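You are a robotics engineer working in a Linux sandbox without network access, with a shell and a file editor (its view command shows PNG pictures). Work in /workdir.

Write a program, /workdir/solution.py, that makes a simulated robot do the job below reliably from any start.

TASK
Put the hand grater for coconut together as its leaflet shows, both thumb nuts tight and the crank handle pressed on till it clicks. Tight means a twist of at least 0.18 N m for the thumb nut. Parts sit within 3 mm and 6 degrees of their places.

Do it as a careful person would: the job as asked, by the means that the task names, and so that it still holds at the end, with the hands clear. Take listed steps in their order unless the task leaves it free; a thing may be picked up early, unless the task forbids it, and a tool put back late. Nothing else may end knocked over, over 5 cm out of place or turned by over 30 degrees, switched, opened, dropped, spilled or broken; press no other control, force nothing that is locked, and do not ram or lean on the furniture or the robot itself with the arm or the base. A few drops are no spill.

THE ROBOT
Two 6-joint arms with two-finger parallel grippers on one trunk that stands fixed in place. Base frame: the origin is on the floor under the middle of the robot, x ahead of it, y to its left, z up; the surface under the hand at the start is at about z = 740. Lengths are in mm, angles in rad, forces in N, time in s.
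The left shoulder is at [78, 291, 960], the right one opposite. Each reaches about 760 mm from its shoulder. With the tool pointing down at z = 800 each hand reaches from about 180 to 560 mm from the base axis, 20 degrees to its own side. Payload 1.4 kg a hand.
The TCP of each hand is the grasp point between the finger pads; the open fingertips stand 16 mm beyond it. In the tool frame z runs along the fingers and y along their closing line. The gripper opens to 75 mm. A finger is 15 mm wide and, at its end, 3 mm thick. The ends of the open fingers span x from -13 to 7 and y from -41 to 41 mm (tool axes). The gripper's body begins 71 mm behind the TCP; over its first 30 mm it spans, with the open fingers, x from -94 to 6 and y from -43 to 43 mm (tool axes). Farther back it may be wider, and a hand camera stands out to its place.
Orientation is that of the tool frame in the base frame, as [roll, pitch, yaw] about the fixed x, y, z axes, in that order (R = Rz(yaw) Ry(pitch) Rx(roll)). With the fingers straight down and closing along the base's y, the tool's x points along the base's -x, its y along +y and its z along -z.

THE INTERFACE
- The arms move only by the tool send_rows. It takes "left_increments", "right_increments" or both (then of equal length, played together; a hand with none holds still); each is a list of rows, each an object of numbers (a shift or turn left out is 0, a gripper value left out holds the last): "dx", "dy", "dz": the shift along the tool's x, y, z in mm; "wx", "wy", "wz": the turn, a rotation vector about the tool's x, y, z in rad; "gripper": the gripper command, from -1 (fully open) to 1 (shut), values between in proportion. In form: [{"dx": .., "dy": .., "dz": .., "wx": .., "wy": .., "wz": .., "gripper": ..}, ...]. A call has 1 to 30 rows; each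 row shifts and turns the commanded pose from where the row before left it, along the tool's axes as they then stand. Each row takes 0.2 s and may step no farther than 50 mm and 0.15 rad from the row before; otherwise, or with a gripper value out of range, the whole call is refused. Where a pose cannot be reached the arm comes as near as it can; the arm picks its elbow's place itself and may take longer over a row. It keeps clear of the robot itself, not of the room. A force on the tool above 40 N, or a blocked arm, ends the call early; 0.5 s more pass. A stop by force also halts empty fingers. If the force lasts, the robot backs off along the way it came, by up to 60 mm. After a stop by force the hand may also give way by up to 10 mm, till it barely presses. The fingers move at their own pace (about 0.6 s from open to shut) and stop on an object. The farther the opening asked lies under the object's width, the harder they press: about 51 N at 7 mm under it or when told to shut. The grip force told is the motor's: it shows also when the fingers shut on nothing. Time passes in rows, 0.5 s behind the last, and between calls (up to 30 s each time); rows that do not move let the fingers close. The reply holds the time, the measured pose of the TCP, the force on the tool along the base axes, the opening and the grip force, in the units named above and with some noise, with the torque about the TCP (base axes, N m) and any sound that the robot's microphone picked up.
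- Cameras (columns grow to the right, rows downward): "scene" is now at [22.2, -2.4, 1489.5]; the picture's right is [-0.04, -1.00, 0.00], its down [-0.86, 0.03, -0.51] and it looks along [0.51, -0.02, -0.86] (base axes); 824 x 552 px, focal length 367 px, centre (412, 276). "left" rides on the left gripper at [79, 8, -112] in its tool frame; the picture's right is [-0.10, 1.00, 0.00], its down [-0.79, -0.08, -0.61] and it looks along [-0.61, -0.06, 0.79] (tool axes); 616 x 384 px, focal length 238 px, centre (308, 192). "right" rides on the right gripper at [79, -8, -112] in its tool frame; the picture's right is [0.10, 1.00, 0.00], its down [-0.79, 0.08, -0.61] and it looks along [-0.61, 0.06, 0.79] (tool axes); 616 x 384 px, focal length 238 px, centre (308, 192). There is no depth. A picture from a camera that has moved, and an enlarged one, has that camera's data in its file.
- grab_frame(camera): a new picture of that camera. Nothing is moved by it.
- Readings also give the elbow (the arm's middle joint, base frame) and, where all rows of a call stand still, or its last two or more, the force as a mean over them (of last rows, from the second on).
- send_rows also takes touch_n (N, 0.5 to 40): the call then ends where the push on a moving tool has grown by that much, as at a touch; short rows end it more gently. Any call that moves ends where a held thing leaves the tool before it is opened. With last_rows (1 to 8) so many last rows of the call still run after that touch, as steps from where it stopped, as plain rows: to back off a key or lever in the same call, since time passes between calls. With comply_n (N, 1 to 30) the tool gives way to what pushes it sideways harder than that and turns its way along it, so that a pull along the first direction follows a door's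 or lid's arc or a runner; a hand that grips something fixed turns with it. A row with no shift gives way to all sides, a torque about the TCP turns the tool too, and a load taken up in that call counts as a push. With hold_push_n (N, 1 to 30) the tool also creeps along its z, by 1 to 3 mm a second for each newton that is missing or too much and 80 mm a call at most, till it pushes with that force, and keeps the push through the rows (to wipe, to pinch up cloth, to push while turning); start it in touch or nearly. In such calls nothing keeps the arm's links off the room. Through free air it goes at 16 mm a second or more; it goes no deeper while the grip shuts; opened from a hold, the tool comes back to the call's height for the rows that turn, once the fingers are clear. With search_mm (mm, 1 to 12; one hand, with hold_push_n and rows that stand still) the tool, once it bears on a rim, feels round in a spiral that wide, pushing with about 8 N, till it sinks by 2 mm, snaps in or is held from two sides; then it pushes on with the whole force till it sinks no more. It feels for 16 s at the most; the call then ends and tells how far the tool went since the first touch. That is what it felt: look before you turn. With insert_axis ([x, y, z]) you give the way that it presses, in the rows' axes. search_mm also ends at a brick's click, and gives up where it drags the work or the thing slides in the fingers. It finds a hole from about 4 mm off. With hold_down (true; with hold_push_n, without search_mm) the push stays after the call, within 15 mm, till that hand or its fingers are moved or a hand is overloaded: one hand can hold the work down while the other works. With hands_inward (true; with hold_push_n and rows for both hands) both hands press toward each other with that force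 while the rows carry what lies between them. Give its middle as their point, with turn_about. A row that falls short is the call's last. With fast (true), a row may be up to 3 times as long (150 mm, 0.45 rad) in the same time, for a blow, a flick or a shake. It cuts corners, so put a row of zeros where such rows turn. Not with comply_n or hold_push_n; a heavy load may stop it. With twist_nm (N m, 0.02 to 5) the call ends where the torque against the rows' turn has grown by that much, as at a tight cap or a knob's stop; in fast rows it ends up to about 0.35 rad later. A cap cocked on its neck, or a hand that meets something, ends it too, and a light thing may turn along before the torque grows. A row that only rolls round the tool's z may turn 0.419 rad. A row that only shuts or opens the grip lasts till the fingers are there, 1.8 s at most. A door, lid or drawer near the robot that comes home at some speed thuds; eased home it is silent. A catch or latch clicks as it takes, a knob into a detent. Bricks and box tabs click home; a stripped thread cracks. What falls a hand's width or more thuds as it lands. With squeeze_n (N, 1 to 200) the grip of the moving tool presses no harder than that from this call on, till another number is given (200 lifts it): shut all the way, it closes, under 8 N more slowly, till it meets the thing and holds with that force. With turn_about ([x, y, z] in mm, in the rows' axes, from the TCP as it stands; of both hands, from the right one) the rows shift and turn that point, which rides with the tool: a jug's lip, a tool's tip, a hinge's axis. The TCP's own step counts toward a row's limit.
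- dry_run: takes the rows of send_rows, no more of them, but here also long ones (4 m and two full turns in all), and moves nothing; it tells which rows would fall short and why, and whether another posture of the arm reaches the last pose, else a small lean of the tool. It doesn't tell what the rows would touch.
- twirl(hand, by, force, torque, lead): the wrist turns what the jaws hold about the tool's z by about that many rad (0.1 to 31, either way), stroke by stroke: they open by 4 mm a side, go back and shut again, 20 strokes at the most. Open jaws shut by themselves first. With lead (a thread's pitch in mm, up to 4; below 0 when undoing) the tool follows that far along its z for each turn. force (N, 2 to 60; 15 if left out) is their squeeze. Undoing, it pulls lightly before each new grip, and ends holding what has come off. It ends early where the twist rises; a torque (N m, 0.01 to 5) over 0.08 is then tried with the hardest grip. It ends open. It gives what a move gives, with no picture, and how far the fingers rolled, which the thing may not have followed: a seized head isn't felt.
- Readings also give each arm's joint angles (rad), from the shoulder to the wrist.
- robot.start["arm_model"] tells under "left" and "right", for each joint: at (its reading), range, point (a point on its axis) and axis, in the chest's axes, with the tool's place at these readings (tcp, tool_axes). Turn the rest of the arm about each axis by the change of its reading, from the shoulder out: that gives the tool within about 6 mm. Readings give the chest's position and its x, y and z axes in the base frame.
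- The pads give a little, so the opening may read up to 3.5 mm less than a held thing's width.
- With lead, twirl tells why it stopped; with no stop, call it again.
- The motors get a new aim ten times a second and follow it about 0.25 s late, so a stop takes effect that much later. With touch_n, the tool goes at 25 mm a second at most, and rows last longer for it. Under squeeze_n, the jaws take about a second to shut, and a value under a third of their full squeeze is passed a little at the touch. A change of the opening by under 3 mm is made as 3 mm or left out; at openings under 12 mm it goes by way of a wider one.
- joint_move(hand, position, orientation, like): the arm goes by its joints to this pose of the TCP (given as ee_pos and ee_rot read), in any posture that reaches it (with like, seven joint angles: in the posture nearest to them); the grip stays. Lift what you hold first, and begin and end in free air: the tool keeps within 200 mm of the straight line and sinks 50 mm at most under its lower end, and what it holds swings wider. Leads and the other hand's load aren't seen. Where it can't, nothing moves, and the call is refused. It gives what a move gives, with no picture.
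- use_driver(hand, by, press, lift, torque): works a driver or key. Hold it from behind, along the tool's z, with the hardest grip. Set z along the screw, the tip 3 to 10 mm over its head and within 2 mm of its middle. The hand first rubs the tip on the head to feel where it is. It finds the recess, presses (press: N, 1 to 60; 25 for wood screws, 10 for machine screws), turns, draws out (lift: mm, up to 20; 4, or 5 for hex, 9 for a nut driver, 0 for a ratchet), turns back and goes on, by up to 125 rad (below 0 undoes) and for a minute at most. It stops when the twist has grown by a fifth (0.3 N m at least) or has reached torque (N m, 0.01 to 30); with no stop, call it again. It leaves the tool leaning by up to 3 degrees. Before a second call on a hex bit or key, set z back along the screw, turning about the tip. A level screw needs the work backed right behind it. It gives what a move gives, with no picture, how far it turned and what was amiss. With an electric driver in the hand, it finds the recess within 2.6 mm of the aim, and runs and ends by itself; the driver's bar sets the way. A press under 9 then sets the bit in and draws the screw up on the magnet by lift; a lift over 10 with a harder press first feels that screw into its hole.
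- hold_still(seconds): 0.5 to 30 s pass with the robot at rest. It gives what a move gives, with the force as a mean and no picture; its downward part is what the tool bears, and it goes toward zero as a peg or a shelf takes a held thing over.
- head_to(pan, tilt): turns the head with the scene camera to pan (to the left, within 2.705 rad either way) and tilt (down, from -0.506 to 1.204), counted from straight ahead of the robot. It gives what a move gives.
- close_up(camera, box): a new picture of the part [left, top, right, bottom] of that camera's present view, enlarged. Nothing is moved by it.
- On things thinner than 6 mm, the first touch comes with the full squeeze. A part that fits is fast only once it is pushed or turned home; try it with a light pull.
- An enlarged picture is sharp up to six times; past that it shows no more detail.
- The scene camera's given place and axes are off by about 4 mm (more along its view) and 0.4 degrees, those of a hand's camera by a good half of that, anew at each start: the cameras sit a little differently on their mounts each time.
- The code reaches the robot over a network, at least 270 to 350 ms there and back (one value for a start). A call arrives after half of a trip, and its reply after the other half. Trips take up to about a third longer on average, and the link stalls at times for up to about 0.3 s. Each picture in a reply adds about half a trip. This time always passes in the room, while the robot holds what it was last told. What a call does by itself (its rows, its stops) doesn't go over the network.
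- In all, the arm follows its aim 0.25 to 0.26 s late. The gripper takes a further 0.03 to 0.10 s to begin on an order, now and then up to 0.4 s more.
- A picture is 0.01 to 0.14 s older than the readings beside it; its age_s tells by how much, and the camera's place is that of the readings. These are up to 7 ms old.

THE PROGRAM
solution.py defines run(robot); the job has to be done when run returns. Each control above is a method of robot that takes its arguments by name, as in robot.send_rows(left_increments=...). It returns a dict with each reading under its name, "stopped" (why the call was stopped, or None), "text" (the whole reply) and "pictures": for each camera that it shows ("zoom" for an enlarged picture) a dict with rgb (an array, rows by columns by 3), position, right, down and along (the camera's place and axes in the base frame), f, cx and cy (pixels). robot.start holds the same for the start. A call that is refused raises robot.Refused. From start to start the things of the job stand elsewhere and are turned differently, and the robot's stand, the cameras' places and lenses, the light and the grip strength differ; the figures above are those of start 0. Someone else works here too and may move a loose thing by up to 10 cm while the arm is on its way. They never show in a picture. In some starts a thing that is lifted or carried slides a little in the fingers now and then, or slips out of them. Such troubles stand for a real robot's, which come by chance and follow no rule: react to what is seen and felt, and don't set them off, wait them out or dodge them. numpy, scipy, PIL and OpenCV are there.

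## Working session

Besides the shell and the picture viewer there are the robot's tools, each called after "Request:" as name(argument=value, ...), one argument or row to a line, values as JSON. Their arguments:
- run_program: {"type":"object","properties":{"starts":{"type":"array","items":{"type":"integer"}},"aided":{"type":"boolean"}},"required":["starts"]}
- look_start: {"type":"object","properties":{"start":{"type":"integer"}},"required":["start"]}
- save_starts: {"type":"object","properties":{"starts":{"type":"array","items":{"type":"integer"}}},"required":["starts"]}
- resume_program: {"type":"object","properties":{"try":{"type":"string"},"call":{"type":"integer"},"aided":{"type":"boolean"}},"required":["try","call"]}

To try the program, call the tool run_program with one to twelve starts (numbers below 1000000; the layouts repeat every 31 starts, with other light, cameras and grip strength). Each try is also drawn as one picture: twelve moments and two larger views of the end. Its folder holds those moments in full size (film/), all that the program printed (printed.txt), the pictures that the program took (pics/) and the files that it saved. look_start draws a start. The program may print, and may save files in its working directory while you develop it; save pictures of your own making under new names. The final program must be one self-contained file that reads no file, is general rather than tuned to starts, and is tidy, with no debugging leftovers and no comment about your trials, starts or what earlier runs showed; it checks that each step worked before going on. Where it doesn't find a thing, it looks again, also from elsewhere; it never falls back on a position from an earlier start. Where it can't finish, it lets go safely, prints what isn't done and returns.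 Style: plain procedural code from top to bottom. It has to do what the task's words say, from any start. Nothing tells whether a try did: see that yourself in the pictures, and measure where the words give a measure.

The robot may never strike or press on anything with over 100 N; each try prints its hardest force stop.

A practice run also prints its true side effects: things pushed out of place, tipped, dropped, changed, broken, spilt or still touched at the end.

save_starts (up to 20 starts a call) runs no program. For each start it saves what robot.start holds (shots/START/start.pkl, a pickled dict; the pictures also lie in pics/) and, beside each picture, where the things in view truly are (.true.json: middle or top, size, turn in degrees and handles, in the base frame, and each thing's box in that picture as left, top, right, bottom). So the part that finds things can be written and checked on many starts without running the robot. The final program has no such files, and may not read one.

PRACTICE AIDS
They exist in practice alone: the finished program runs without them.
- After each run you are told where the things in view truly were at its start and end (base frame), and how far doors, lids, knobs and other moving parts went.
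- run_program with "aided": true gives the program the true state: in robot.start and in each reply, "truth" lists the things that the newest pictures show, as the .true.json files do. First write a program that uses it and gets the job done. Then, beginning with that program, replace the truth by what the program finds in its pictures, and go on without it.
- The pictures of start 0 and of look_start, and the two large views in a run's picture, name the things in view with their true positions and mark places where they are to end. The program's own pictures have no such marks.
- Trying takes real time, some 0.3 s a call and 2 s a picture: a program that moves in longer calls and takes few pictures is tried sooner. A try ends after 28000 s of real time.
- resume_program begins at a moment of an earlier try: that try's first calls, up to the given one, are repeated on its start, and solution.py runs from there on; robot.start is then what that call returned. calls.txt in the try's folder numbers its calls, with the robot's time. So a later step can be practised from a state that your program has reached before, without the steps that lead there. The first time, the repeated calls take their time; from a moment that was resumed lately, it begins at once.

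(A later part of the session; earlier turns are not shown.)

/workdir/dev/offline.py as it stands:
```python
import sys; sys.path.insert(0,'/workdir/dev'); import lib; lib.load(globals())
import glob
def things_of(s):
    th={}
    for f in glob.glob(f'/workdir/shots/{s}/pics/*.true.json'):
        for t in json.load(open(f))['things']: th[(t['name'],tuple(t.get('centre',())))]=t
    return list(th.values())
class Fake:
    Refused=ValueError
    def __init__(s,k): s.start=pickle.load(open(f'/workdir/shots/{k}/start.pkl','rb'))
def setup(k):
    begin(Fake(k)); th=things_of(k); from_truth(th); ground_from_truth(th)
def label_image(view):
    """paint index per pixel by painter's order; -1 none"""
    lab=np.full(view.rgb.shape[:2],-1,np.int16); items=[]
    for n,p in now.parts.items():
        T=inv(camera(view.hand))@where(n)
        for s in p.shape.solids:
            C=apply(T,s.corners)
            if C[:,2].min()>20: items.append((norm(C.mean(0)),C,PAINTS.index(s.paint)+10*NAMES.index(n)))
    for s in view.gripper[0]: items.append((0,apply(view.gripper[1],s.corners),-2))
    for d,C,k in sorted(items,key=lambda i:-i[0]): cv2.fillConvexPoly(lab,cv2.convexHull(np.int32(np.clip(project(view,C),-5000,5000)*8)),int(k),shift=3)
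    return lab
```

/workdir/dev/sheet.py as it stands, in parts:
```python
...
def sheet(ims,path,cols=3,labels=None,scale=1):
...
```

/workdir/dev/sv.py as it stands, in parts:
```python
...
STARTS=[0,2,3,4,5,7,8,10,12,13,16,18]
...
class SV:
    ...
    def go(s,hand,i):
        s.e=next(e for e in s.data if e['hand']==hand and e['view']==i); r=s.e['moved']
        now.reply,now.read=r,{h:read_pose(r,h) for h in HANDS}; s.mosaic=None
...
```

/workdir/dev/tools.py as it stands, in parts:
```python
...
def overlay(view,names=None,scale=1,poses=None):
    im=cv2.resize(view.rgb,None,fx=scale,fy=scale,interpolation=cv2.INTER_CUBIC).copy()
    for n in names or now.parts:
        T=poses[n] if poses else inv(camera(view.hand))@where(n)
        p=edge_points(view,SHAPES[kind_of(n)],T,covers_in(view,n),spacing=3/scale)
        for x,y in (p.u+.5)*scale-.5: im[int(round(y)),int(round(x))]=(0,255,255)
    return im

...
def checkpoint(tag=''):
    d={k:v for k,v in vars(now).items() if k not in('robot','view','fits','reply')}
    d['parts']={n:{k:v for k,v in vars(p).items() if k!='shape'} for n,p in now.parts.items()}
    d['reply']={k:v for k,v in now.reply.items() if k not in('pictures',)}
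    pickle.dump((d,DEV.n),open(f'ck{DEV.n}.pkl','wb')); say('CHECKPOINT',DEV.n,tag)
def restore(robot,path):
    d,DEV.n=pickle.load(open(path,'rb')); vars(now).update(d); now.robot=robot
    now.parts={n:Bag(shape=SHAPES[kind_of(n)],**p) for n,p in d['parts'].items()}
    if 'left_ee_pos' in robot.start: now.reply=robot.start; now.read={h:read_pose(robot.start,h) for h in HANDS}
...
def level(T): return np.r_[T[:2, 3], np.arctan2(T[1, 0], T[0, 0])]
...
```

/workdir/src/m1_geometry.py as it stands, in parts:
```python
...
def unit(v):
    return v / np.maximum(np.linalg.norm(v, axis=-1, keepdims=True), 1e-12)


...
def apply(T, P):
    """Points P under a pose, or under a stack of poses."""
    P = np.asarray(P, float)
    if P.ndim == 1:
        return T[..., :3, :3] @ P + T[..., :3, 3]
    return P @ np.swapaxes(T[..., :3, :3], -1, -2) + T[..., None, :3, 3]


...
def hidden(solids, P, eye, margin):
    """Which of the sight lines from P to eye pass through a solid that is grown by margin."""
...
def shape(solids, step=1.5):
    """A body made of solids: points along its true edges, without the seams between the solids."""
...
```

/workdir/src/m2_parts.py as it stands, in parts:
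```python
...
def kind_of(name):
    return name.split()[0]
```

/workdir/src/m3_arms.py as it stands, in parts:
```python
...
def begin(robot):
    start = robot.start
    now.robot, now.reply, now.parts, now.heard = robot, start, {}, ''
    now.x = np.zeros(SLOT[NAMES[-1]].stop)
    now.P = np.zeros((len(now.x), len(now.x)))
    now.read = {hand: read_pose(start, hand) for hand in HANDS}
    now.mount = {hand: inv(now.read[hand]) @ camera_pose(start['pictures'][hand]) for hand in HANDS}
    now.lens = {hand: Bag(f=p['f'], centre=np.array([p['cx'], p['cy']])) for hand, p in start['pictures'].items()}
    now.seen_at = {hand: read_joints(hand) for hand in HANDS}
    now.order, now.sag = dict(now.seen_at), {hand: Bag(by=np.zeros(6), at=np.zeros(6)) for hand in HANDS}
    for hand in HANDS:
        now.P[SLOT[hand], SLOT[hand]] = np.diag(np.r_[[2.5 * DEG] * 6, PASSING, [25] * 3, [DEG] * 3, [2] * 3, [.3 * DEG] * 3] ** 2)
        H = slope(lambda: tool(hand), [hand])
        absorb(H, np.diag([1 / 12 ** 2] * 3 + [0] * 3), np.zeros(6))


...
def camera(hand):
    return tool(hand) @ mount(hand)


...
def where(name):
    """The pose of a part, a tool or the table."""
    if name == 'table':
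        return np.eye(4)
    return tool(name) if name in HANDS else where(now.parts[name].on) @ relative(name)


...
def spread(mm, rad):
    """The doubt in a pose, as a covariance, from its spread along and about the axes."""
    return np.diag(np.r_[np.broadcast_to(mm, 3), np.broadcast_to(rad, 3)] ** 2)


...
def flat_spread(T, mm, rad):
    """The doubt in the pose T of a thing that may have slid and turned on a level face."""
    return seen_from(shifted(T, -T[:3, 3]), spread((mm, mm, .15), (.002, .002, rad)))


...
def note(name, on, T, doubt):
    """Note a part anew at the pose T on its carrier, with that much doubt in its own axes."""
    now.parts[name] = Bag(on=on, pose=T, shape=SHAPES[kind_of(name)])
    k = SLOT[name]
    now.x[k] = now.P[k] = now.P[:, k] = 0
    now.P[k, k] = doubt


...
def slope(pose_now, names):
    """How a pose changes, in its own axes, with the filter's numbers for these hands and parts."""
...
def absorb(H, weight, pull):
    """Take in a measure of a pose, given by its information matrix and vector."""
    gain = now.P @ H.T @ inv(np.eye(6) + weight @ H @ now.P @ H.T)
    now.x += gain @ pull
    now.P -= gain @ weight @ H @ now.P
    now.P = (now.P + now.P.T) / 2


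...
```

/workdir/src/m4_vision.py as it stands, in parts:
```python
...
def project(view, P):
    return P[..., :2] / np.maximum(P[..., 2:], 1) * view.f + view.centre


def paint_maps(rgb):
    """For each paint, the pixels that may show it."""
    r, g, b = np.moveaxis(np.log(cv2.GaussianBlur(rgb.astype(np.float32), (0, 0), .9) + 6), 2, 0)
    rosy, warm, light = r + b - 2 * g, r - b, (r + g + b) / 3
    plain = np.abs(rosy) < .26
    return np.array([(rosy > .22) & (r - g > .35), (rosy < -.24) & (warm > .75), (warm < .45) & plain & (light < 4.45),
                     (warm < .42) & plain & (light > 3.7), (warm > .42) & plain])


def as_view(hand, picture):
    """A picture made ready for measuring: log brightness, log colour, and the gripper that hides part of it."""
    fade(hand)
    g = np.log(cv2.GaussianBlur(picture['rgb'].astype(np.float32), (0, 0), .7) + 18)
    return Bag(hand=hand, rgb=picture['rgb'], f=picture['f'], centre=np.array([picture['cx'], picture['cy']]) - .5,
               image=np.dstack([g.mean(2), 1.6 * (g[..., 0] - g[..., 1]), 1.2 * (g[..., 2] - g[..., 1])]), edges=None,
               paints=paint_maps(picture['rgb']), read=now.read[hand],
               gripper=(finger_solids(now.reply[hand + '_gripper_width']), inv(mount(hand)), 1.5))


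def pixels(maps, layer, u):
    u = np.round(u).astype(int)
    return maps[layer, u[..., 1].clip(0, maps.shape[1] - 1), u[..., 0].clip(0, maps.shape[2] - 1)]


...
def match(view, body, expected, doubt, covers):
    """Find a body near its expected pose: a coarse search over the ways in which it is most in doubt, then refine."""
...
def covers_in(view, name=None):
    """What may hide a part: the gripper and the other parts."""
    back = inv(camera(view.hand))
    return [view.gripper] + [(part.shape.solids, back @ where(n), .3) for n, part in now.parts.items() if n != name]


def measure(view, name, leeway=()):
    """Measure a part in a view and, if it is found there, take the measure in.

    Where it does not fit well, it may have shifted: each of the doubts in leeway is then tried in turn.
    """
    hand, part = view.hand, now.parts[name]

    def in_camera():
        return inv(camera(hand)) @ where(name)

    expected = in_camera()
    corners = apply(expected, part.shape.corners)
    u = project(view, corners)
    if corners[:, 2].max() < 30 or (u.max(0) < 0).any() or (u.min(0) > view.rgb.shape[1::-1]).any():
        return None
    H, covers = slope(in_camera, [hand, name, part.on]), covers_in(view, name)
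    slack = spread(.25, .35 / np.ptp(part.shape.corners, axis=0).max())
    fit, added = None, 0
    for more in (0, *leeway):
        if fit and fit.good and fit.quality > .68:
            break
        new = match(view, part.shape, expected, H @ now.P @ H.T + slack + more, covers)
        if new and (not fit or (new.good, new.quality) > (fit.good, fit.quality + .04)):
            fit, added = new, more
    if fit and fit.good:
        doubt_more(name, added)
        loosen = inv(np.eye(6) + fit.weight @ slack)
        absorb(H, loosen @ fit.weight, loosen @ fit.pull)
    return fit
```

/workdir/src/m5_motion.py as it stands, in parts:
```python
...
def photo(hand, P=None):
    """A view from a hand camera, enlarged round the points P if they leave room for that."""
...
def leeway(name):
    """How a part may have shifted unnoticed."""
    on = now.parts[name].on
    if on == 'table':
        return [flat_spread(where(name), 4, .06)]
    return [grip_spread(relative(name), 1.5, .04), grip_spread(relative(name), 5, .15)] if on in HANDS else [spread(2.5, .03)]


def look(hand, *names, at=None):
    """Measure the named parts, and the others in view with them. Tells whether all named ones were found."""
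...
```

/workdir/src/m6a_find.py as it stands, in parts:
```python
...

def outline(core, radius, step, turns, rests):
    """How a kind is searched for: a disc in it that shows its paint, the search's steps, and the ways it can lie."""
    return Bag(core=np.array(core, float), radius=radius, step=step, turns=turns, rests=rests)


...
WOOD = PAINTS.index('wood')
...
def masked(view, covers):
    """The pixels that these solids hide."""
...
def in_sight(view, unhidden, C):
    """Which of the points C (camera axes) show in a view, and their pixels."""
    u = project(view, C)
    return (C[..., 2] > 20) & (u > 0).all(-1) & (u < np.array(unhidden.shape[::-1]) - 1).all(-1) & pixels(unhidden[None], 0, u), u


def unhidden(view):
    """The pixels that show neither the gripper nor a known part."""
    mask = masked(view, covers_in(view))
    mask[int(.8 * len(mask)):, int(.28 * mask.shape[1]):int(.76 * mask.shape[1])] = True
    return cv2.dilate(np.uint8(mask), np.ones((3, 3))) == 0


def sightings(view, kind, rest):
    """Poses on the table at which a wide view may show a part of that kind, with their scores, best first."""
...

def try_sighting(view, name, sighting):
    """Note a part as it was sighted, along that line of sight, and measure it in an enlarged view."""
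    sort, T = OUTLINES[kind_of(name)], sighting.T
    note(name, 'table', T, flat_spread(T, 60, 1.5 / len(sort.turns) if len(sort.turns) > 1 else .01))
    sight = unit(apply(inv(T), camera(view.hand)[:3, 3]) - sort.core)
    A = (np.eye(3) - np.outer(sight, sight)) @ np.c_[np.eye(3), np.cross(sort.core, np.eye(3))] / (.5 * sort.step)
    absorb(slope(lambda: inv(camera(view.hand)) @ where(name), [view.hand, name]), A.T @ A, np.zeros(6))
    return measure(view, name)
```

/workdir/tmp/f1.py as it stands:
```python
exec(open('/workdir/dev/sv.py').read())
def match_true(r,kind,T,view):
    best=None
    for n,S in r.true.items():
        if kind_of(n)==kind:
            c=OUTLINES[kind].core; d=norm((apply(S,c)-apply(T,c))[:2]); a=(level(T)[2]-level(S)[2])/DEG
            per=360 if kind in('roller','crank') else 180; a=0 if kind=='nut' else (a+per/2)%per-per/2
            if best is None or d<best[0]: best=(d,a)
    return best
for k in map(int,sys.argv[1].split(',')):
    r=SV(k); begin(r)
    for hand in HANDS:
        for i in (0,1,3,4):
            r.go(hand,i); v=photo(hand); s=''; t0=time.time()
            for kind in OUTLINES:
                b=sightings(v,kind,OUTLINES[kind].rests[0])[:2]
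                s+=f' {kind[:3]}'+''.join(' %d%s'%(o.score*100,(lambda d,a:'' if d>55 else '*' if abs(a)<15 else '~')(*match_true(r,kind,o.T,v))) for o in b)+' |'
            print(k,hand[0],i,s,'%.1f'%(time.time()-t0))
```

View /workdir/tmp/a.png

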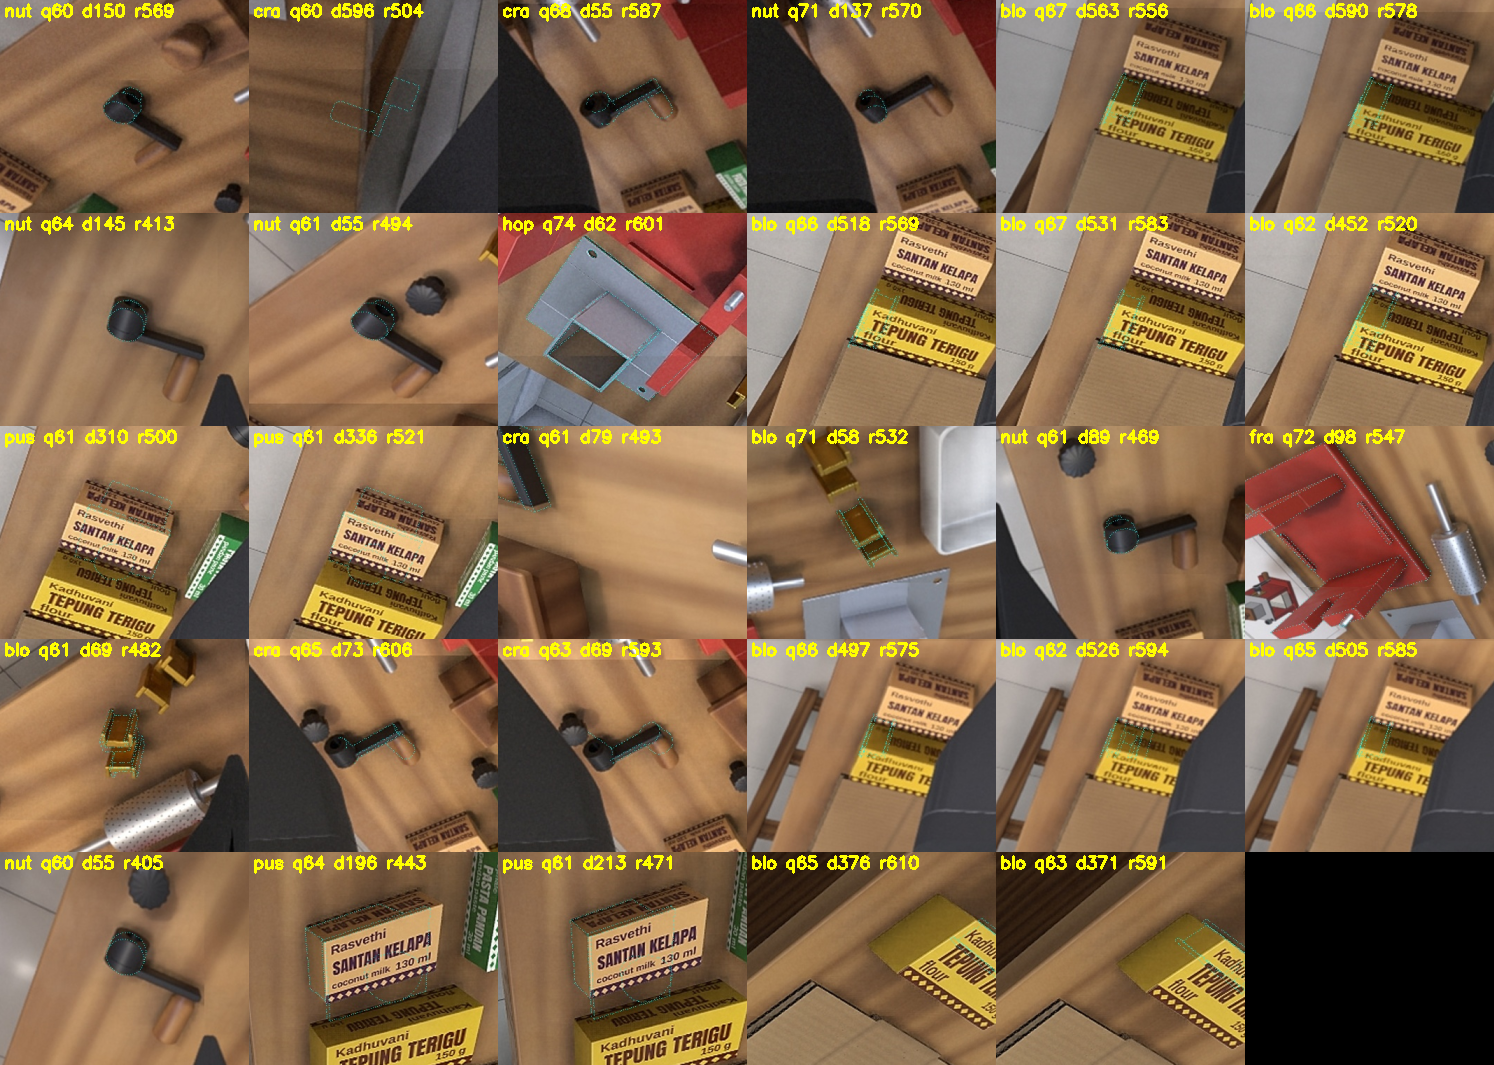

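```bash
cd /workdir; python - <<'E'
s=open('src/m6a_find.py').read()
a=s.index("def outline("); b=s.index("WOOD = ")
s=s[:a]+'''def outline(core, radius, step, turns, merit, rests):
    """How a kind is searched for: a disc that shows its paint, the steps, the merit of a find, and how it can lie."""
    return Bag(core=np.array(core, float), radius=radius, step=step, turns=turns, merit=merit, rests=rests)


OUTLINES = dict(
    frame=outline((0, 0, 18), 60, 10., range(0, 180, 6), .56, [(0, 0, 0)]),
    hopper=outline((0, 0, 3), 54, 6., range(0, 180, 6), .52, [(0, 0, 0)]),
    pan=outline((0, 0, 20), 36, 6., range(0, 180, 6), .56, [(0, 0, 0)]),
    roller=outline((0, 0, 0), 14, 4., range(0, 360, 6), .5, [(0, 0, 0)]),
    crank=outline((12, 0, 0), 6, 2.5, range(0, 360, 8), .58, [(88, 0, 0)]),
    block=outline((0, 0, 18), 9, 2.5, range(0, 180, 10), .54, [(0, 0, 0)]),
    nut=outline((0, 0, 18), 6, 2.5, [0], .62, [(0, 0, 0)]),
    pusher=outline((0, 0, 50), 20, 3.5, range(0, 180, 12), .58, [(0, 0, 0)]))
'''+s[b:]
a=s.index("def try_sighting(")
s=s[:a]+'''def share_in_sight(view, name):
    """How much of a part's edges would show in a view if its own solids alone hid them."""
    body, T = now.parts[name].shape, inv(camera(view.hand)) @ where(name)
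    C = apply(T, body.dots)
    shows, u = in_sight(view, np.ones(view.rgb.shape[:2], bool), C)
    for solids, S, _ in covers_in(view, name):
        shows &= ~hidden(solids, apply(inv(S), C), inv(S)[:3, 3], 0)
    return shows.mean()


def merit_of(view, name, fit):
    """How surely a fit shows that part: by its edges, its paint within them, and other paint around them."""
    if not fit or not fit.good:
        return 0
    body, points = now.parts[name].shape, fit.points
    paints = {s.paint for s in body.solids}
    painted = view.paints[[PAINTS.index(p) for p in paints | ({'steel'} if 'black' in paints else set())]].any(0)
    covered, within = masked(view, covers_in(view, name)), masked(view, [(body.solids, fit.T, 0)])
    beside = (points.u + (3 + view.f / 200) * points.n)[points.rim]
    beside = beside[~pixels((covered | within)[None], 0, beside)]
    apart = np.mean(pixels(view.paints, WOOD, beside)) if len(beside) else 0
    return fit.quality * painted[within & ~masked(view, [view.gripper])].mean() * (1 - (1 - apart) * (.15 if 'steel' in paints or 'red' in paints else .5))


def try_sighting(view, name, sighting):
    """Note a part as it was sighted, along that line of sight, and measure it in an enlarged view."""
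    sort, T = OUTLINES[kind_of(name)], sighting.T
    note(name, 'table', T, flat_spread(T, 60, 1.5 / len(sort.turns) if len(sort.turns) > 1 else .01))
    sight = unit(apply(inv(T), camera(view.hand)[:3, 3]) - sort.core)
    A = (np.eye(3) - np.outer(sight, sight)) @ np.c_[np.eye(3), np.cross(sort.core, np.eye(3))] / (.5 * sort.step)
    absorb(slope(lambda: inv(camera(view.hand)) @ where(name), [view.hand, name]), A.T @ A, np.zeros(6))
    fit = measure(view, name)
    return merit_of(view, name, fit) * (share_in_sight(view, name) > .8)


def spot(wide, name, rests):
    """Look for a part that is not noted yet: try its best sightings and keep the one that fits best, if any does."""
    kind, before, best = kind_of(name), (now.x, now.P), None
    seen = sorted((one for rest in rests for one in sightings(wide, kind, rest)), key=lambda one: -one.score)
    for one in seen[:2 + 2 * len(rests)]:
        if one.score > (.8 * seen[0].score if best else .35):
            now.x, now.P = before[0].copy(), before[1].copy()
            merit = try_sighting(photo(wide.hand, apply(one.T, SHAPES[kind].corners)), name, one)
            part = now.parts.pop(name)
            say('sighting', name, round(one.score, 2), round(merit, 2), level(one.T))
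            if merit > (best.merit if best else OUTLINES[kind].merit):
                best = Bag(merit=merit, state=(now.x, now.P), part=part)
    now.x, now.P = best.state if best else before
    if best:
        now.parts[name] = best.part
        now.unsure[name] = camera(wide.hand)[:3, 3]
    return bool(best)


def confirm(wide, name):
    """Look at a newly found part from a second place; it is forgotten if it is not there."""
    eye = camera(wide.hand)[:3, 3]
    if norm(eye - now.unsure[name]) > 60 and norm(eye - where(name)[:3, 3]) < 560 and share_in_sight(wide, name) > .85:
        view = photo(wide.hand, apply(where(name), now.parts[name].shape.corners))
        merit = merit_of(view, name, measure(view, name, leeway(name)))
        say('confirm', name, round(merit, 2))
        del now.unsure[name]
        if merit < OUTLINES[kind_of(name)].merit - .06:
            del now.parts[name]


def missing():
    return sorted((name for name in NAMES if name not in now.parts), key=lambda name: list(OUTLINES).index(kind_of(name)))


def search(hand, tipped=False):
    """From where the hand is: tie its camera to the known parts, confirm the new ones and look for the missing ones."""
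    look(hand)
    wide = now.view
    if not now.parts or any(fit and fit.good for name, fit in now.fits.items() if now.parts[name].on != hand):
        for name in list(now.unsure):
            confirm(wide, name)
        in_vain = set()
        for name in missing():
            rests = OUTLINES[kind_of(name)].rests
            if kind_of(name) not in in_vain and not spot(wide, name, rests if tipped else rests[:1]):
                in_vain.add(kind_of(name))
    return wide
'''
open('src/m6a_find.py','w').write(s)
s=open('src/m3_arms.py').read()
s=s.replace("now.robot, now.reply, now.parts, now.heard = robot, start, {}, ''","now.robot, now.reply, now.parts, now.unsure, now.heard = robot, start, {}, {}, ''")
open('src/m3_arms.py','w').write(s)
s=open('src/m4_vision.py').read()
s=s.replace("""    slack = spread(.25,""","""    if np.sqrt(np.diag(H @ now.P @ H.T)[:3].sum()) > .4 * np.ptp(part.shape.corners, axis=0).max():
        return None
    slack = spread(.25,""")
open('src/m4_vision.py','w').write(s)
s=open('src/m6a_find.py').read()
open('src/m6a_find.py','w').write(s)
E
cat > tmp/f4.py <<'E'
exec(open('/workdir/tmp/f1.py').read().split('for k in map')[0])
LOG=[]
def say(*a): LOG.append(' '.join(str(x) for x in a))
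for k in map(int,sys.argv[1].split(',')):
    r=SV(k); begin(r); t0=time.time(); s=''; LOG.append(f'== {k}'); views=[]
    for hand,i in [(h,i) for h in HANDS for i in (0,1,4,3)]:
        r.go(hand,i); LOG.append(f'-- {hand} {i}'); v=search(hand); s+=f' {len(now.parts)}/{len(now.unsure)}'
        LOG.append(' '.join(f"{n} {f.quality:.2f}"+'!'*(not f.good) for n,f in now.fits.items() if f)); v.edges=None; views.append(v)
    e={n:match_true(r,kind_of(n),where(n),None) for n in now.parts}
    print(k,s,'miss',missing(),'unsure',list(now.unsure),'worst',[(n,round(d),round(a)) for n,(d,a) in sorted(e.items(),key=lambda x:-x[1][0]-2*abs(x[1][1]))[:2]],'pics',r.n,'%.0fs'%(time.time()-t0),flush=True)
    os.chdir('tmp'); DEV.n=1000+k; now.view=None; s0=say; say=lambda *a:0; checkpoint(); say=s0; os.chdir('..'); pickle.dump(views,open(f'tmp/views{k}.pkl','wb'))
    open(f'tmp/log{k}.txt','w').write('\n'.join(LOG)); LOG.clear()
E
time (python tmp/f4.py 0,2,3,4,12,13 & python tmp/f4.py 5,7,8,10,16,18; wait)
```

```text
0  6/6 7/3 7/2 7/2 9/2 9/1 9/1 10/2 miss [] unsure ['block 2', 'nut 2'] worst [('crank', 5, 1), ('nut 2', 7, 0)] pics 47 14s
5  7/7 7/3 8/2 8/1 10/2 10/0 10/0 10/0 miss [] unsure [] worst [('crank', 4, 1), ('pusher', 4, -1)] pics 48 16s
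2  8/8 9/5 9/3 9/2 10/1 10/0 10/0 10/0 miss [] unsure [] worst [('hopper', 13, -2), ('frame', 11, -2)] pics 39 11s
7  2/2 6/5 4/2 4/1 8/5 10/5 10/3 10/3 miss [] unsure ['block 1', 'block 2', 'pusher'] worst [('frame', 17, 3), ('pusher', 17, 3)] pics 52 20s
3  4/4 5/4 7/4 7/4 9/3 9/1 9/1 8/0 miss ['nut 2', 'pusher'] unsure [] worst [('pan', 7, -2), ('frame', 8, -1)] pics 50 17s
8  6/6 8/5 8/1 8/1 9/1 9/0 9/0 9/0 miss ['nut 2'] unsure [] worst [('crank', 4, 1), ('block 1', 3, 0)] pics 43 12s
4  3/3 4/4 5/4 5/4 9/4 9/1 9/1 9/0 miss ['nut 2'] unsure [] worst [('crank', 8, 2), ('pusher', 8, 2)] pics 37 18s
10  4/4 7/5 6/2 7/1 8/2 8/2 9/3 9/3 miss ['pan'] unsure ['hopper', 'block 1', 'nut 2'] worst [('hopper', 18, -1), ('frame', 16, -1)] pics 42 15s
12  5/5 6/4 6/2 8/3 8/3 8/3 8/3 8/3 miss ['nut 1', 'nut 2'] unsure ['frame', 'hopper', 'pan'] worst [('hopper', 15, 1), ('frame', 13, 1)] pics 53 17s
16  5/5 7/6 8/5 8/3 9/2 9/2 9/2 9/2 miss ['block 2'] unsure ['pan', 'block 1'] worst [('hopper', 16, -1), ('pan', 14, -2)] pics 52 15s
13  6/6 6/4 6/2 6/2 8/2 8/2 8/2 9/2 miss ['nut 2'] unsure ['block 2', 'nut 1'] worst [('pusher', 23, -4), ('hopper', 22, -4)] pics 50 17s
18  6/6 8/4 7/2 8/2 9/3 9/2 9/2 9/2 miss ['block 2'] unsure ['hopper', 'pan'] worst [('hopper', 12, 1), ('pusher', 10, 1)] pics 59 17s
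real	1m37.242s
user	3m9.645s
sys	0m2.005s
```

```bash
cd /workdir; python - <<'E'
import re,glob,collections,numpy as np
S=collections.defaultdict(list);C=collections.defaultdict(list)
for f in glob.glob('tmp/log*.txt'):
    for l in open(f):
        m=re.match(r'sighting (\w+)( \d)? ([\d.]+) ([\d.]+)',l)
        if m and float(m[4])>.3: S[m[1]].append(round(float(m[4])*100))
        m=re.match(r'confirm (\w+)( \d)? ([\d.]+)',l)
        if m: C[m[1]].append(round(float(m[3])*100))
for k in S: print(k,'S',*sorted(S[k])); print('   C',*sorted(C[k]))
E
grep -E "^--|nut|pusher" tmp/log3.txt | cut -c1-130 | tail -32
```

```text
frame S 62 64 65 69 69 70 71 71 72 72 73 73 74
   C 66 67 68 68 70 72 72 73 73 73 76
hopper S 59 59 61 62 63 64 64 65 66 68 69 70 70
   C 57 61 65 65 66 66 69 70 75
roller S 46 49 49 54 54 55 55 55 56 56 56 56 56 57 57 57 63 63 64 66 66 66 67 68
   C 53 55 56 57 58 60 61 61 62 63 64 69
crank S 42 58 67 71 71 72 72 72 74 75 75 76 78 79
   C 42 54 59 61 67 72 75 75 76 76 76 77 80
nut S 39 40 44 46 46 48 49 49 51 52 52 52 53 53 54 55 55 55 56 56 57 57 57 58 58 58 58 58 59 59 59 59 60 60 61 61 62 62 62 62 63 64 64 64 65 65 65 65 66 66 66 66 67 68 70 70 76
   C 59 61 62 63 64 64 64 66 66 66 67 67 69 74 75
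pusher S 38 42 45 46 53 60 60 64 65 65 66 66 67 69 70 70 71 72 73 73 73
   C 0 38 53 61 67 67 67 68 70 71 72 72
pan S 57 60 70 75 76 77 78 78 79 80 81 81
   C 70 72 73 74 75 78 79 82
block S 32 34 35 36 38 38 39 39 39 42 43 45 45 45 46 49 50 51 55 56 57 57 61 61 63 63 63 64 64 64 64 64 64 64 64 66 66 67 67 67 67 67 68 68 69 69 69 69 69 71 73 74 74 75
   C 28 30 35 41 44 54 58 59 60 60 62 63 64 66 68 69 69 69 70 74 74
-- left 0
sighting nut 1 0.55 0.57 [ 347.5 -202.5    0. ]
-- left 1
sighting pusher 0.43 0 [805.5  135.5    1.68]
sighting pusher 0.42 0 [756.5  132.     1.68]
sighting pusher 0.41 0 [809. 132.   0.]
sighting pusher 0.36 0 [760.  128.5   0. ]
-- left 4
-- left 3
sighting pusher 0.39 0 [466.   286.     1.47]
sighting pusher 0.36 0 [417.   289.5    1.47]
-- right 0
sighting nut 1 0.61 0.7 [ 360.  -202.5    0. ]
sighting nut 1 0.52 0.49 [ 582.5 -372.5    0. ]
sighting nut 2 0.53 0.48 [ 580. -370.    0.]
sighting pusher 0.45 0.65 [ 392.5  -375.5     2.93]
sighting pusher 0.41 0 [ 368. -470.    0.]
sighting pusher 0.4 0 [ 389.   -368.5     1.47]
sighting pusher 0.38 0 [ 368.   -477.      1.68]
-- right 1
confirm nut 1 0.67
frame 0.73 hopper 0.75 roller 0.69 pusher 0.76 crank 0.69 block 1 0.79 block 2 0.61 nut 1 0.81
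-- right 4
frame 0.75 hopper 0.71 pan 0.64 roller 0.65 crank 0.81 block 1 0.66 block 2 0.76 nut 1 0.83
-- right 3
confirm pusher 0
sighting nut 2 0.61 0.59 [ 580. -370.    0.]
sighting pusher 0.47 0 [ 371.5 -477.     0. ]
sighting pusher 0.44 0 [ 368.   -480.5     1.68]
frame 0.71 hopper 0.75 roller 0.62 pusher 0.67 crank 0.78 block 2 0.71
```

```bash
cd /workdir; cat > tmp/f5.py <<'E'
exec(open('/workdir/tmp/f1.py').read().split('for k in map')[0])
def say(*a): pass
ims=[];lab=[];m0=merit_of
def merit_of(view,name,fit):
    m=m0(view,name,fit)
    if fit and kind_of(name) in sys.argv[2] and m<.58 and (name in now.unsure or m>.3):
        T=where(name); d,a=match_true(r,kind_of(name),T,None)
        if d<35:
            c=project(view,apply(fit.T,SHAPES[kind_of(name)].corners)); h=int(np.ptp(c,axis=0).max()*.8); c=tuple(map(float,(c.min(0)+c.max(0))/2))
            p=view.paints; col=np.uint8(np.tensordot(p.transpose(1,2,0),[(255,0,0),(255,255,0),(0,0,160),(0,90,90),(90,50,0)],1).clip(0,255))
            ims.append(np.hstack([cv2.resize(cv2.getRectSubPix(i,(2*h,2*h),c),(120,120)) for i in (overlay(view,[name],poses={name:fit.T}),col)])); lab.append(f"{k} {name[:3]} m{m*100:.0f} q{fit.quality*100:.0f} {'C' if name in now.unsure else ''}")
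    return m
for k in map(int,sys.argv[1].split(',')):
    r=SV(k); begin(r)
    for hand,i in [(h,i) for h in HANDS for i in (0,1,4,3)]: r.go(hand,i); search(hand)
sheet(ims[:36],'tmp/a.png',6,lab[:36])
E
python tmp/f5.py 3,12,16,18,7 "nut block pusher crank"
```

```text
(no output)
```

View /workdir/tmp/a.png

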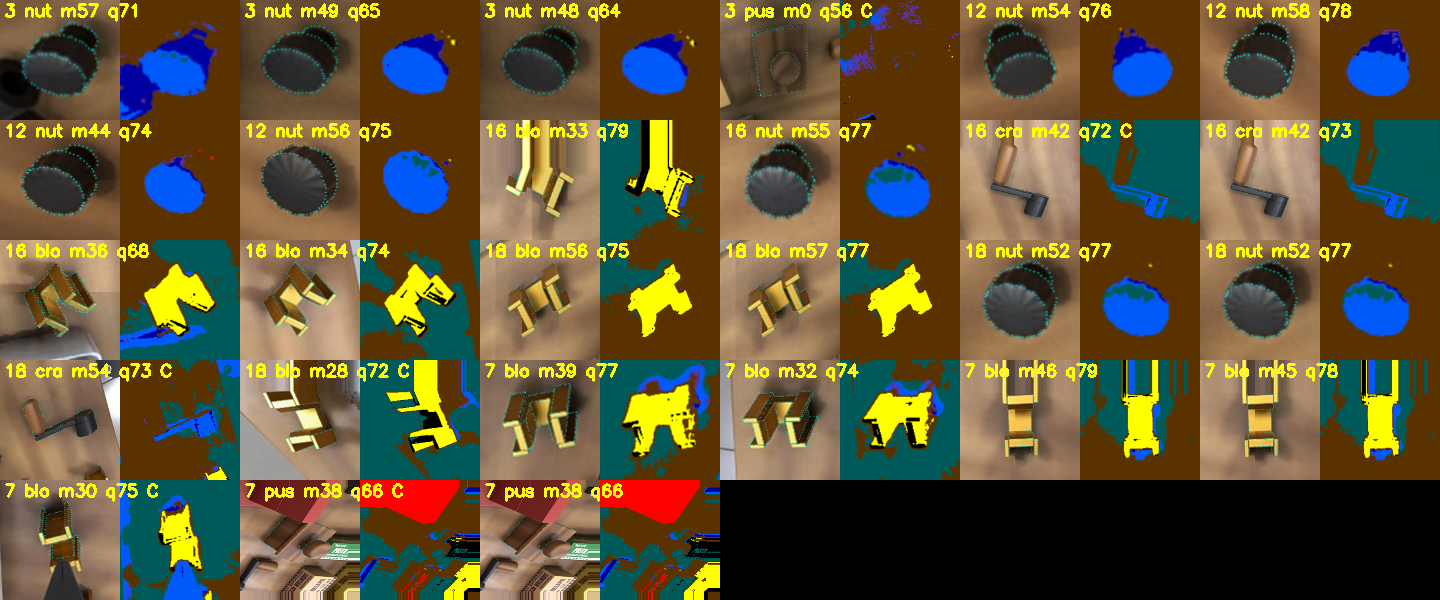

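```bash
cd /workdir; cat > tmp/f6.py <<'E'
exec(open('/workdir/dev/sv.py').read())
for k in STARTS:
    r=SV(k); restore(r,f'tmp/ck{1000+k}.pkl'); s=f'{k:2d}'
    for hand in HANDS:
        W=[];G=[];N=[];Pn=[]
        for i in (0,1,4,3):
            r.go(hand,i); v=photo(hand); R,Gc,B=np.moveaxis(np.log(cv2.GaussianBlur(v.rgb.astype(np.float32),(0,0),.9)+6),2,0); f=np.dstack([R-B,(R+Gc+B)/3,R+B-2*Gc])
            P=np.concatenate([apply(where(n),p.shape.corners) for n,p in now.parts.items()]); P[:,2]=740; hull=P[cv2.convexHull(np.float32(P[:,:2]),returnPoints=False)[:,0]]
            from scipy.spatial import Delaunay
            Q=np.stack(np.meshgrid(np.arange(100,800,6.),np.arange(-700,700,6.),[740.]),-1).reshape(-1,3); Q=Q[Delaunay(hull[:,:2]).find_simplex(Q[:,:2])>=0]
            sh,u=in_sight(v,cv2.erode(np.uint8(unhidden(v)),np.ones((9,9)))>0,apply(inv(camera(hand)),Q)); u=np.int32(u[sh]); W.append(f[u[:,1],u[:,0]]); G.append(f[200:260,280:340].reshape(-1,3))
            for n in now.parts:
                if 'pusher' in n: Pn.append(f[cv2.erode(np.uint8(masked(v,[(SHAPES['pusher'].solids,inv(camera(hand))@where(n),0)])&~masked(v,[v.gripper])),np.ones((5,5)))>0])
        W=np.concatenate(W);G=np.concatenate(G);Pn=np.concatenate(Pn or [np.zeros((1,3))])
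        s+=f" | {hand[0]} table warm {np.percentile(W[:,0],[5,15,50])} light {np.percentile(W[:,1],[3,50])} grip {np.median(G,0)} push light {np.percentile(Pn[:,1],[3,20]) if len(Pn) else 0}"
    print(s.replace('  ',' '))
E
python tmp/f6.py
```

```text
 0 | l table warm [0.37 0.46 0.56] light [4.27 4.66] grip [-0.01 3.62 0.07] push light [3.67 3.91] | r table warm [0.4 0.48 0.58] light [4.32 4.68] grip [-0.08 3.85 0.06] push light [3.99 4.46]
 2 | l table warm [0.39 0.48 0.57] light [4.35 4.66] grip [-0.06 3.79 0.07] push light [3.72 4.01] | r table warm [0.31 0.39 0.48] light [4.45 4.79] grip [-0.18 3.94 0.06] push light [3.91 4.19]
 3 | l table warm [0.45 0.5 0.58] light [4.35 4.69] grip [-0.09 3.7  0.02] push light [0. 0.] | r table warm [0.35 0.44 0.52] light [4.38 4.69] grip [-0.16 3.89 -0.01] push light [0. 0.]
 4 | l table warm [0.39 0.47 0.53] light [4.27 4.57] grip [-0.08 3.63 0.03] push light [3.38 3.53] | r table warm [0.42 0.47 0.59] light [4.02 4.49] grip [-0.01 3.77 0.01] push light [3.43 3.8 ]
 5 | l table warm [0.43 0.52 0.61] light [4.53 4.82] grip [0.  3.92 0.03] push light [3.86 4.07] | r table warm [0.45 0.53 0.62] light [4.46 4.77] grip [-0.04 3.89 0.04] push light [3.62 4.08]
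 7 | l table warm [0.31 0.35 0.43] light [4.51 4.91] grip [-0.11 3.85 0.06] push light [3.67 3.91] | r table warm [0.48 0.53 0.6 ] light [4.42 4.76] grip [-0.1  3.85 0.05] push light [3.48 3.83]
 8 | l table warm [0.47 0.58 0.65] light [4.47 4.83] grip [0.05 3.98 0.02] push light [3.88 4.08] | r table warm [0.44 0.51 0.61] light [4.44 4.75] grip [-0.04 3.95 0.05] push light [3.75 4.24]
10 | l table warm [0.4 0.47 0.58] light [4.11 4.74] grip [0.  3.83 0.04] push light [3.62 4.06] | r table warm [0.58 0.61 0.64] light [4.39 4.72] grip [-0.06 3.6  0.03] push light [3.75 4.02]
12 | l table warm [0.52 0.58 0.66] light [4.18 4.6 ] grip [0.04 3.89 0. ] push light [3.68 4.01] | r table warm [0.58 0.67 0.72] light [3.73 4.62] grip [ 0.04 3.93 -0.02] push light [3.53 3.72]
13 | l table warm [0.38 0.46 0.54] light [4.47 4.88] grip [-0.08 3.91 0.05] push light [3.72 4.02] | r table warm [0.37 0.49 0.6 ] light [4.39 4.91] grip [-0.02 4.04 0.05] push light [4.02 4.24]
16 | l table warm [0.31 0.4 0.5 ] light [4.45 4.79] grip [-0.11 3.99 0.06] push light [3.96 4.19] | r table warm [0.53 0.58 0.64] light [4.4 4.76] grip [-0.02 3.91 0.06] push light [3.85 4.6 ]
18 | l table warm [0.41 0.47 0.57] light [4.32 4.72] grip [-0.  3.92 0.01] push light [3.64 3.88] | r table warm [0.54 0.58 0.65] light [4.4 4.72] grip [0.  3.88 0.01] push light [3.63 3.99]
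```

```bash
cd /workdir; python - <<'E'
s=open('src/m4_vision.py').read()
a=s.index("    return np.array([(rosy > .22)"); b=s.index("def as_view")
s=s[:a]+'''    red, brass = (rosy > .22) & (r - g > .35), (rosy < -.24) & (warm > .75)
    black = np.where(light < 3.6, ~red & ~brass, (warm < .42) & plain & (light < 4.45))
    return np.array([red, brass, black, (warm < .42) & plain & (light > 3.7), (warm > .26) & plain & (light > 3.3)])


'''+s[b:]
open('src/m4_vision.py','w').write(s)
s=open('src/m6a_find.py').read()
a=s.index("    body, points = now.parts[name].shape, fit.points"); b=s.index("def try_sighting")
s=s[:a]+'''    body, points = now.parts[name].shape, fit.points
    paint = body.solids[0].paint
    paints = {s.paint for s in body.solids} | ({'steel'} if paint == 'black' else set())
    within = masked(view, [(body.solids, fit.T, 0)])
    inner = (cv2.erode(np.uint8(within), np.ones((3, 3))) > 0) & ~masked(view, [view.gripper])
    filled = view.paints[[PAINTS.index(p) for p in paints]].any(0)[inner].sum() / max(inner.sum(), 1)
    beside = (points.u + (3 + view.f / 200) * points.n)[points.rim]
    beside = beside[~pixels((within | masked(view, covers_in(view, name)))[None], 0, beside)]
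    alike = pixels(view.paints, PAINTS.index(paint), beside) & ~pixels(view.paints, WOOD, beside)
    return fit.quality * filled * (1 - alike.sum() / max(len(beside), 1) * (.15 if paint in ('steel', 'red') else .8))


'''+s[b:]
s=s.replace("        merit = merit_of(view, name, measure(view, name, leeway(name)))\n","        fit = measure(view, name, leeway(name))\n        merit = merit_of(view, name, fit)\n")
open('src/m6a_find.py','w').write(s)
s=open('tmp/f4.py').read()
s=s.replace("for k in map(int","""m0=merit_of
def merit_of(view,name,fit):
    m=m0(view,name,fit); d,a=match_true(r,kind_of(name),where(name),None)
    if m: say('merit',kind_of(name),'T' if d<45 and abs(a)<12 else 'W' if d<45 else 'F',round(m*100),'C' if name in now.unsure else '')
    return m
for k in map(int""",1)
open('tmp/f4.py','w').write(s)
E
cat > tmp/f7.py <<'E'
import re,glob,collections,numpy as np
S=collections.defaultdict(list)
for f in glob.glob('tmp/log*.txt'):
    for l in open(f):
        if l.startswith('merit'): w=l.split(); S[w[1],w[2]].append(int(w[3]))
for k in sorted(S): print(*k,len(S[k]),*(sorted(S[k])[:12]+['..',int(np.median(S[k]))] if k[1]=='T' else sorted(S[k])[::-1][:10]))
E
time (python tmp/f4.py 0,2,3,4,12,13 & python tmp/f4.py 5,7,8,10,16,18; wait); python tmp/f7.py
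```

```text
0  7/7 8/3 8/2 8/2 10/2 10/0 10/0 10/0 miss [] unsure [] worst [('crank', 5, 1), ('nut 2', 6, 0)] pics 39 11s
5  8/8 9/4 9/1 9/0 10/1 10/0 10/0 10/0 miss [] unsure [] worst [('crank', 4, 1), ('block 2', 2, 1)] pics 46 15s
2  8/8 9/5 9/3 9/2 10/1 10/0 10/0 10/0 miss [] unsure [] worst [('hopper', 10, 2), ('pusher', 10, 2)] pics 38 12s
7  6/6 9/6 10/4 10/3 10/1 10/1 10/0 10/0 miss [] unsure [] worst [('pan', 6, 1), ('crank', 4, 2)] pics 36 12s
8  7/7 9/6 9/2 9/2 10/1 10/1 10/1 10/0 miss [] unsure [] worst [('crank', 4, 1), ('block 1', 3, 1)] pics 39 11s
3  5/5 6/5 8/5 8/5 9/2 9/1 9/1 9/1 miss ['pusher'] unsure ['nut 2'] worst [('nut 2', 13, 0), ('frame', 9, -2)] pics 49 17s
10  5/5 8/5 8/2 9/1 9/1 9/1 9/1 9/1 miss ['pan'] unsure ['hopper'] worst [('hopper', 20, -2), ('frame', 17, -2)] pics 37 13s
4  4/4 5/5 6/5 6/5 9/3 9/1 9/1 10/1 miss [] unsure ['nut 2'] worst [('pusher', 10, 2), ('crank', 10, 2)] pics 37 17s
16  6/6 10/7 9/4 9/2 9/1 9/1 9/1 9/1 miss ['block 1'] unsure ['pan'] worst [('hopper', 7, 0), ('frame', 6, -1)] pics 49 14s
12  7/7 8/5 8/3 10/3 10/3 10/3 10/3 10/3 miss [] unsure ['frame', 'hopper', 'pan'] worst [('block 1', 8, -1), ('pan', 7, 0)] pics 49 15s
18  7/7 9/5 8/3 9/3 9/2 9/2 9/2 9/2 miss ['block 2'] unsure ['hopper', 'pan'] worst [('pusher', 10, 2), ('hopper', 11, 1)] pics 56 18s
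13  6/6 7/4 7/2 7/2 10/3 10/2 10/2 10/0 miss [] unsure [] worst [('hopper', 9, -1), ('pan', 8, -1)] pics 48 14s
block F 4 36 25 19 16
block T 62 43 44 52 57 58 58 59 59 60 63 63 63 .. 69
crank F 1 48
crank T 24 59 68 68 71 71 71 72 72 72 72 73 73 .. 73
crank W 1 67
frame T 25 67 68 70 70 71 71 72 73 73 73 74 74 .. 74
hopper T 22 57 59 60 61 62 62 64 64 65 66 66 66 .. 66
hopper W 1 50
nut F 1 43
nut T 58 52 56 61 62 63 63 64 65 65 65 65 65 .. 70
pan T 22 62 70 70 71 72 73 74 74 77 78 78 78 .. 78
pan W 1 59
pusher T 29 52 53 54 56 65 65 66 66 67 68 68 68 .. 70
pusher W 2 58 46
roller T 24 55 56 57 58 58 58 59 61 61 62 62 63 .. 63
roller W 12 59 58 58 58 57 57 57 56 56 53
real	1m26.121s
user	2m48.066s
sys	0m1.916s
```

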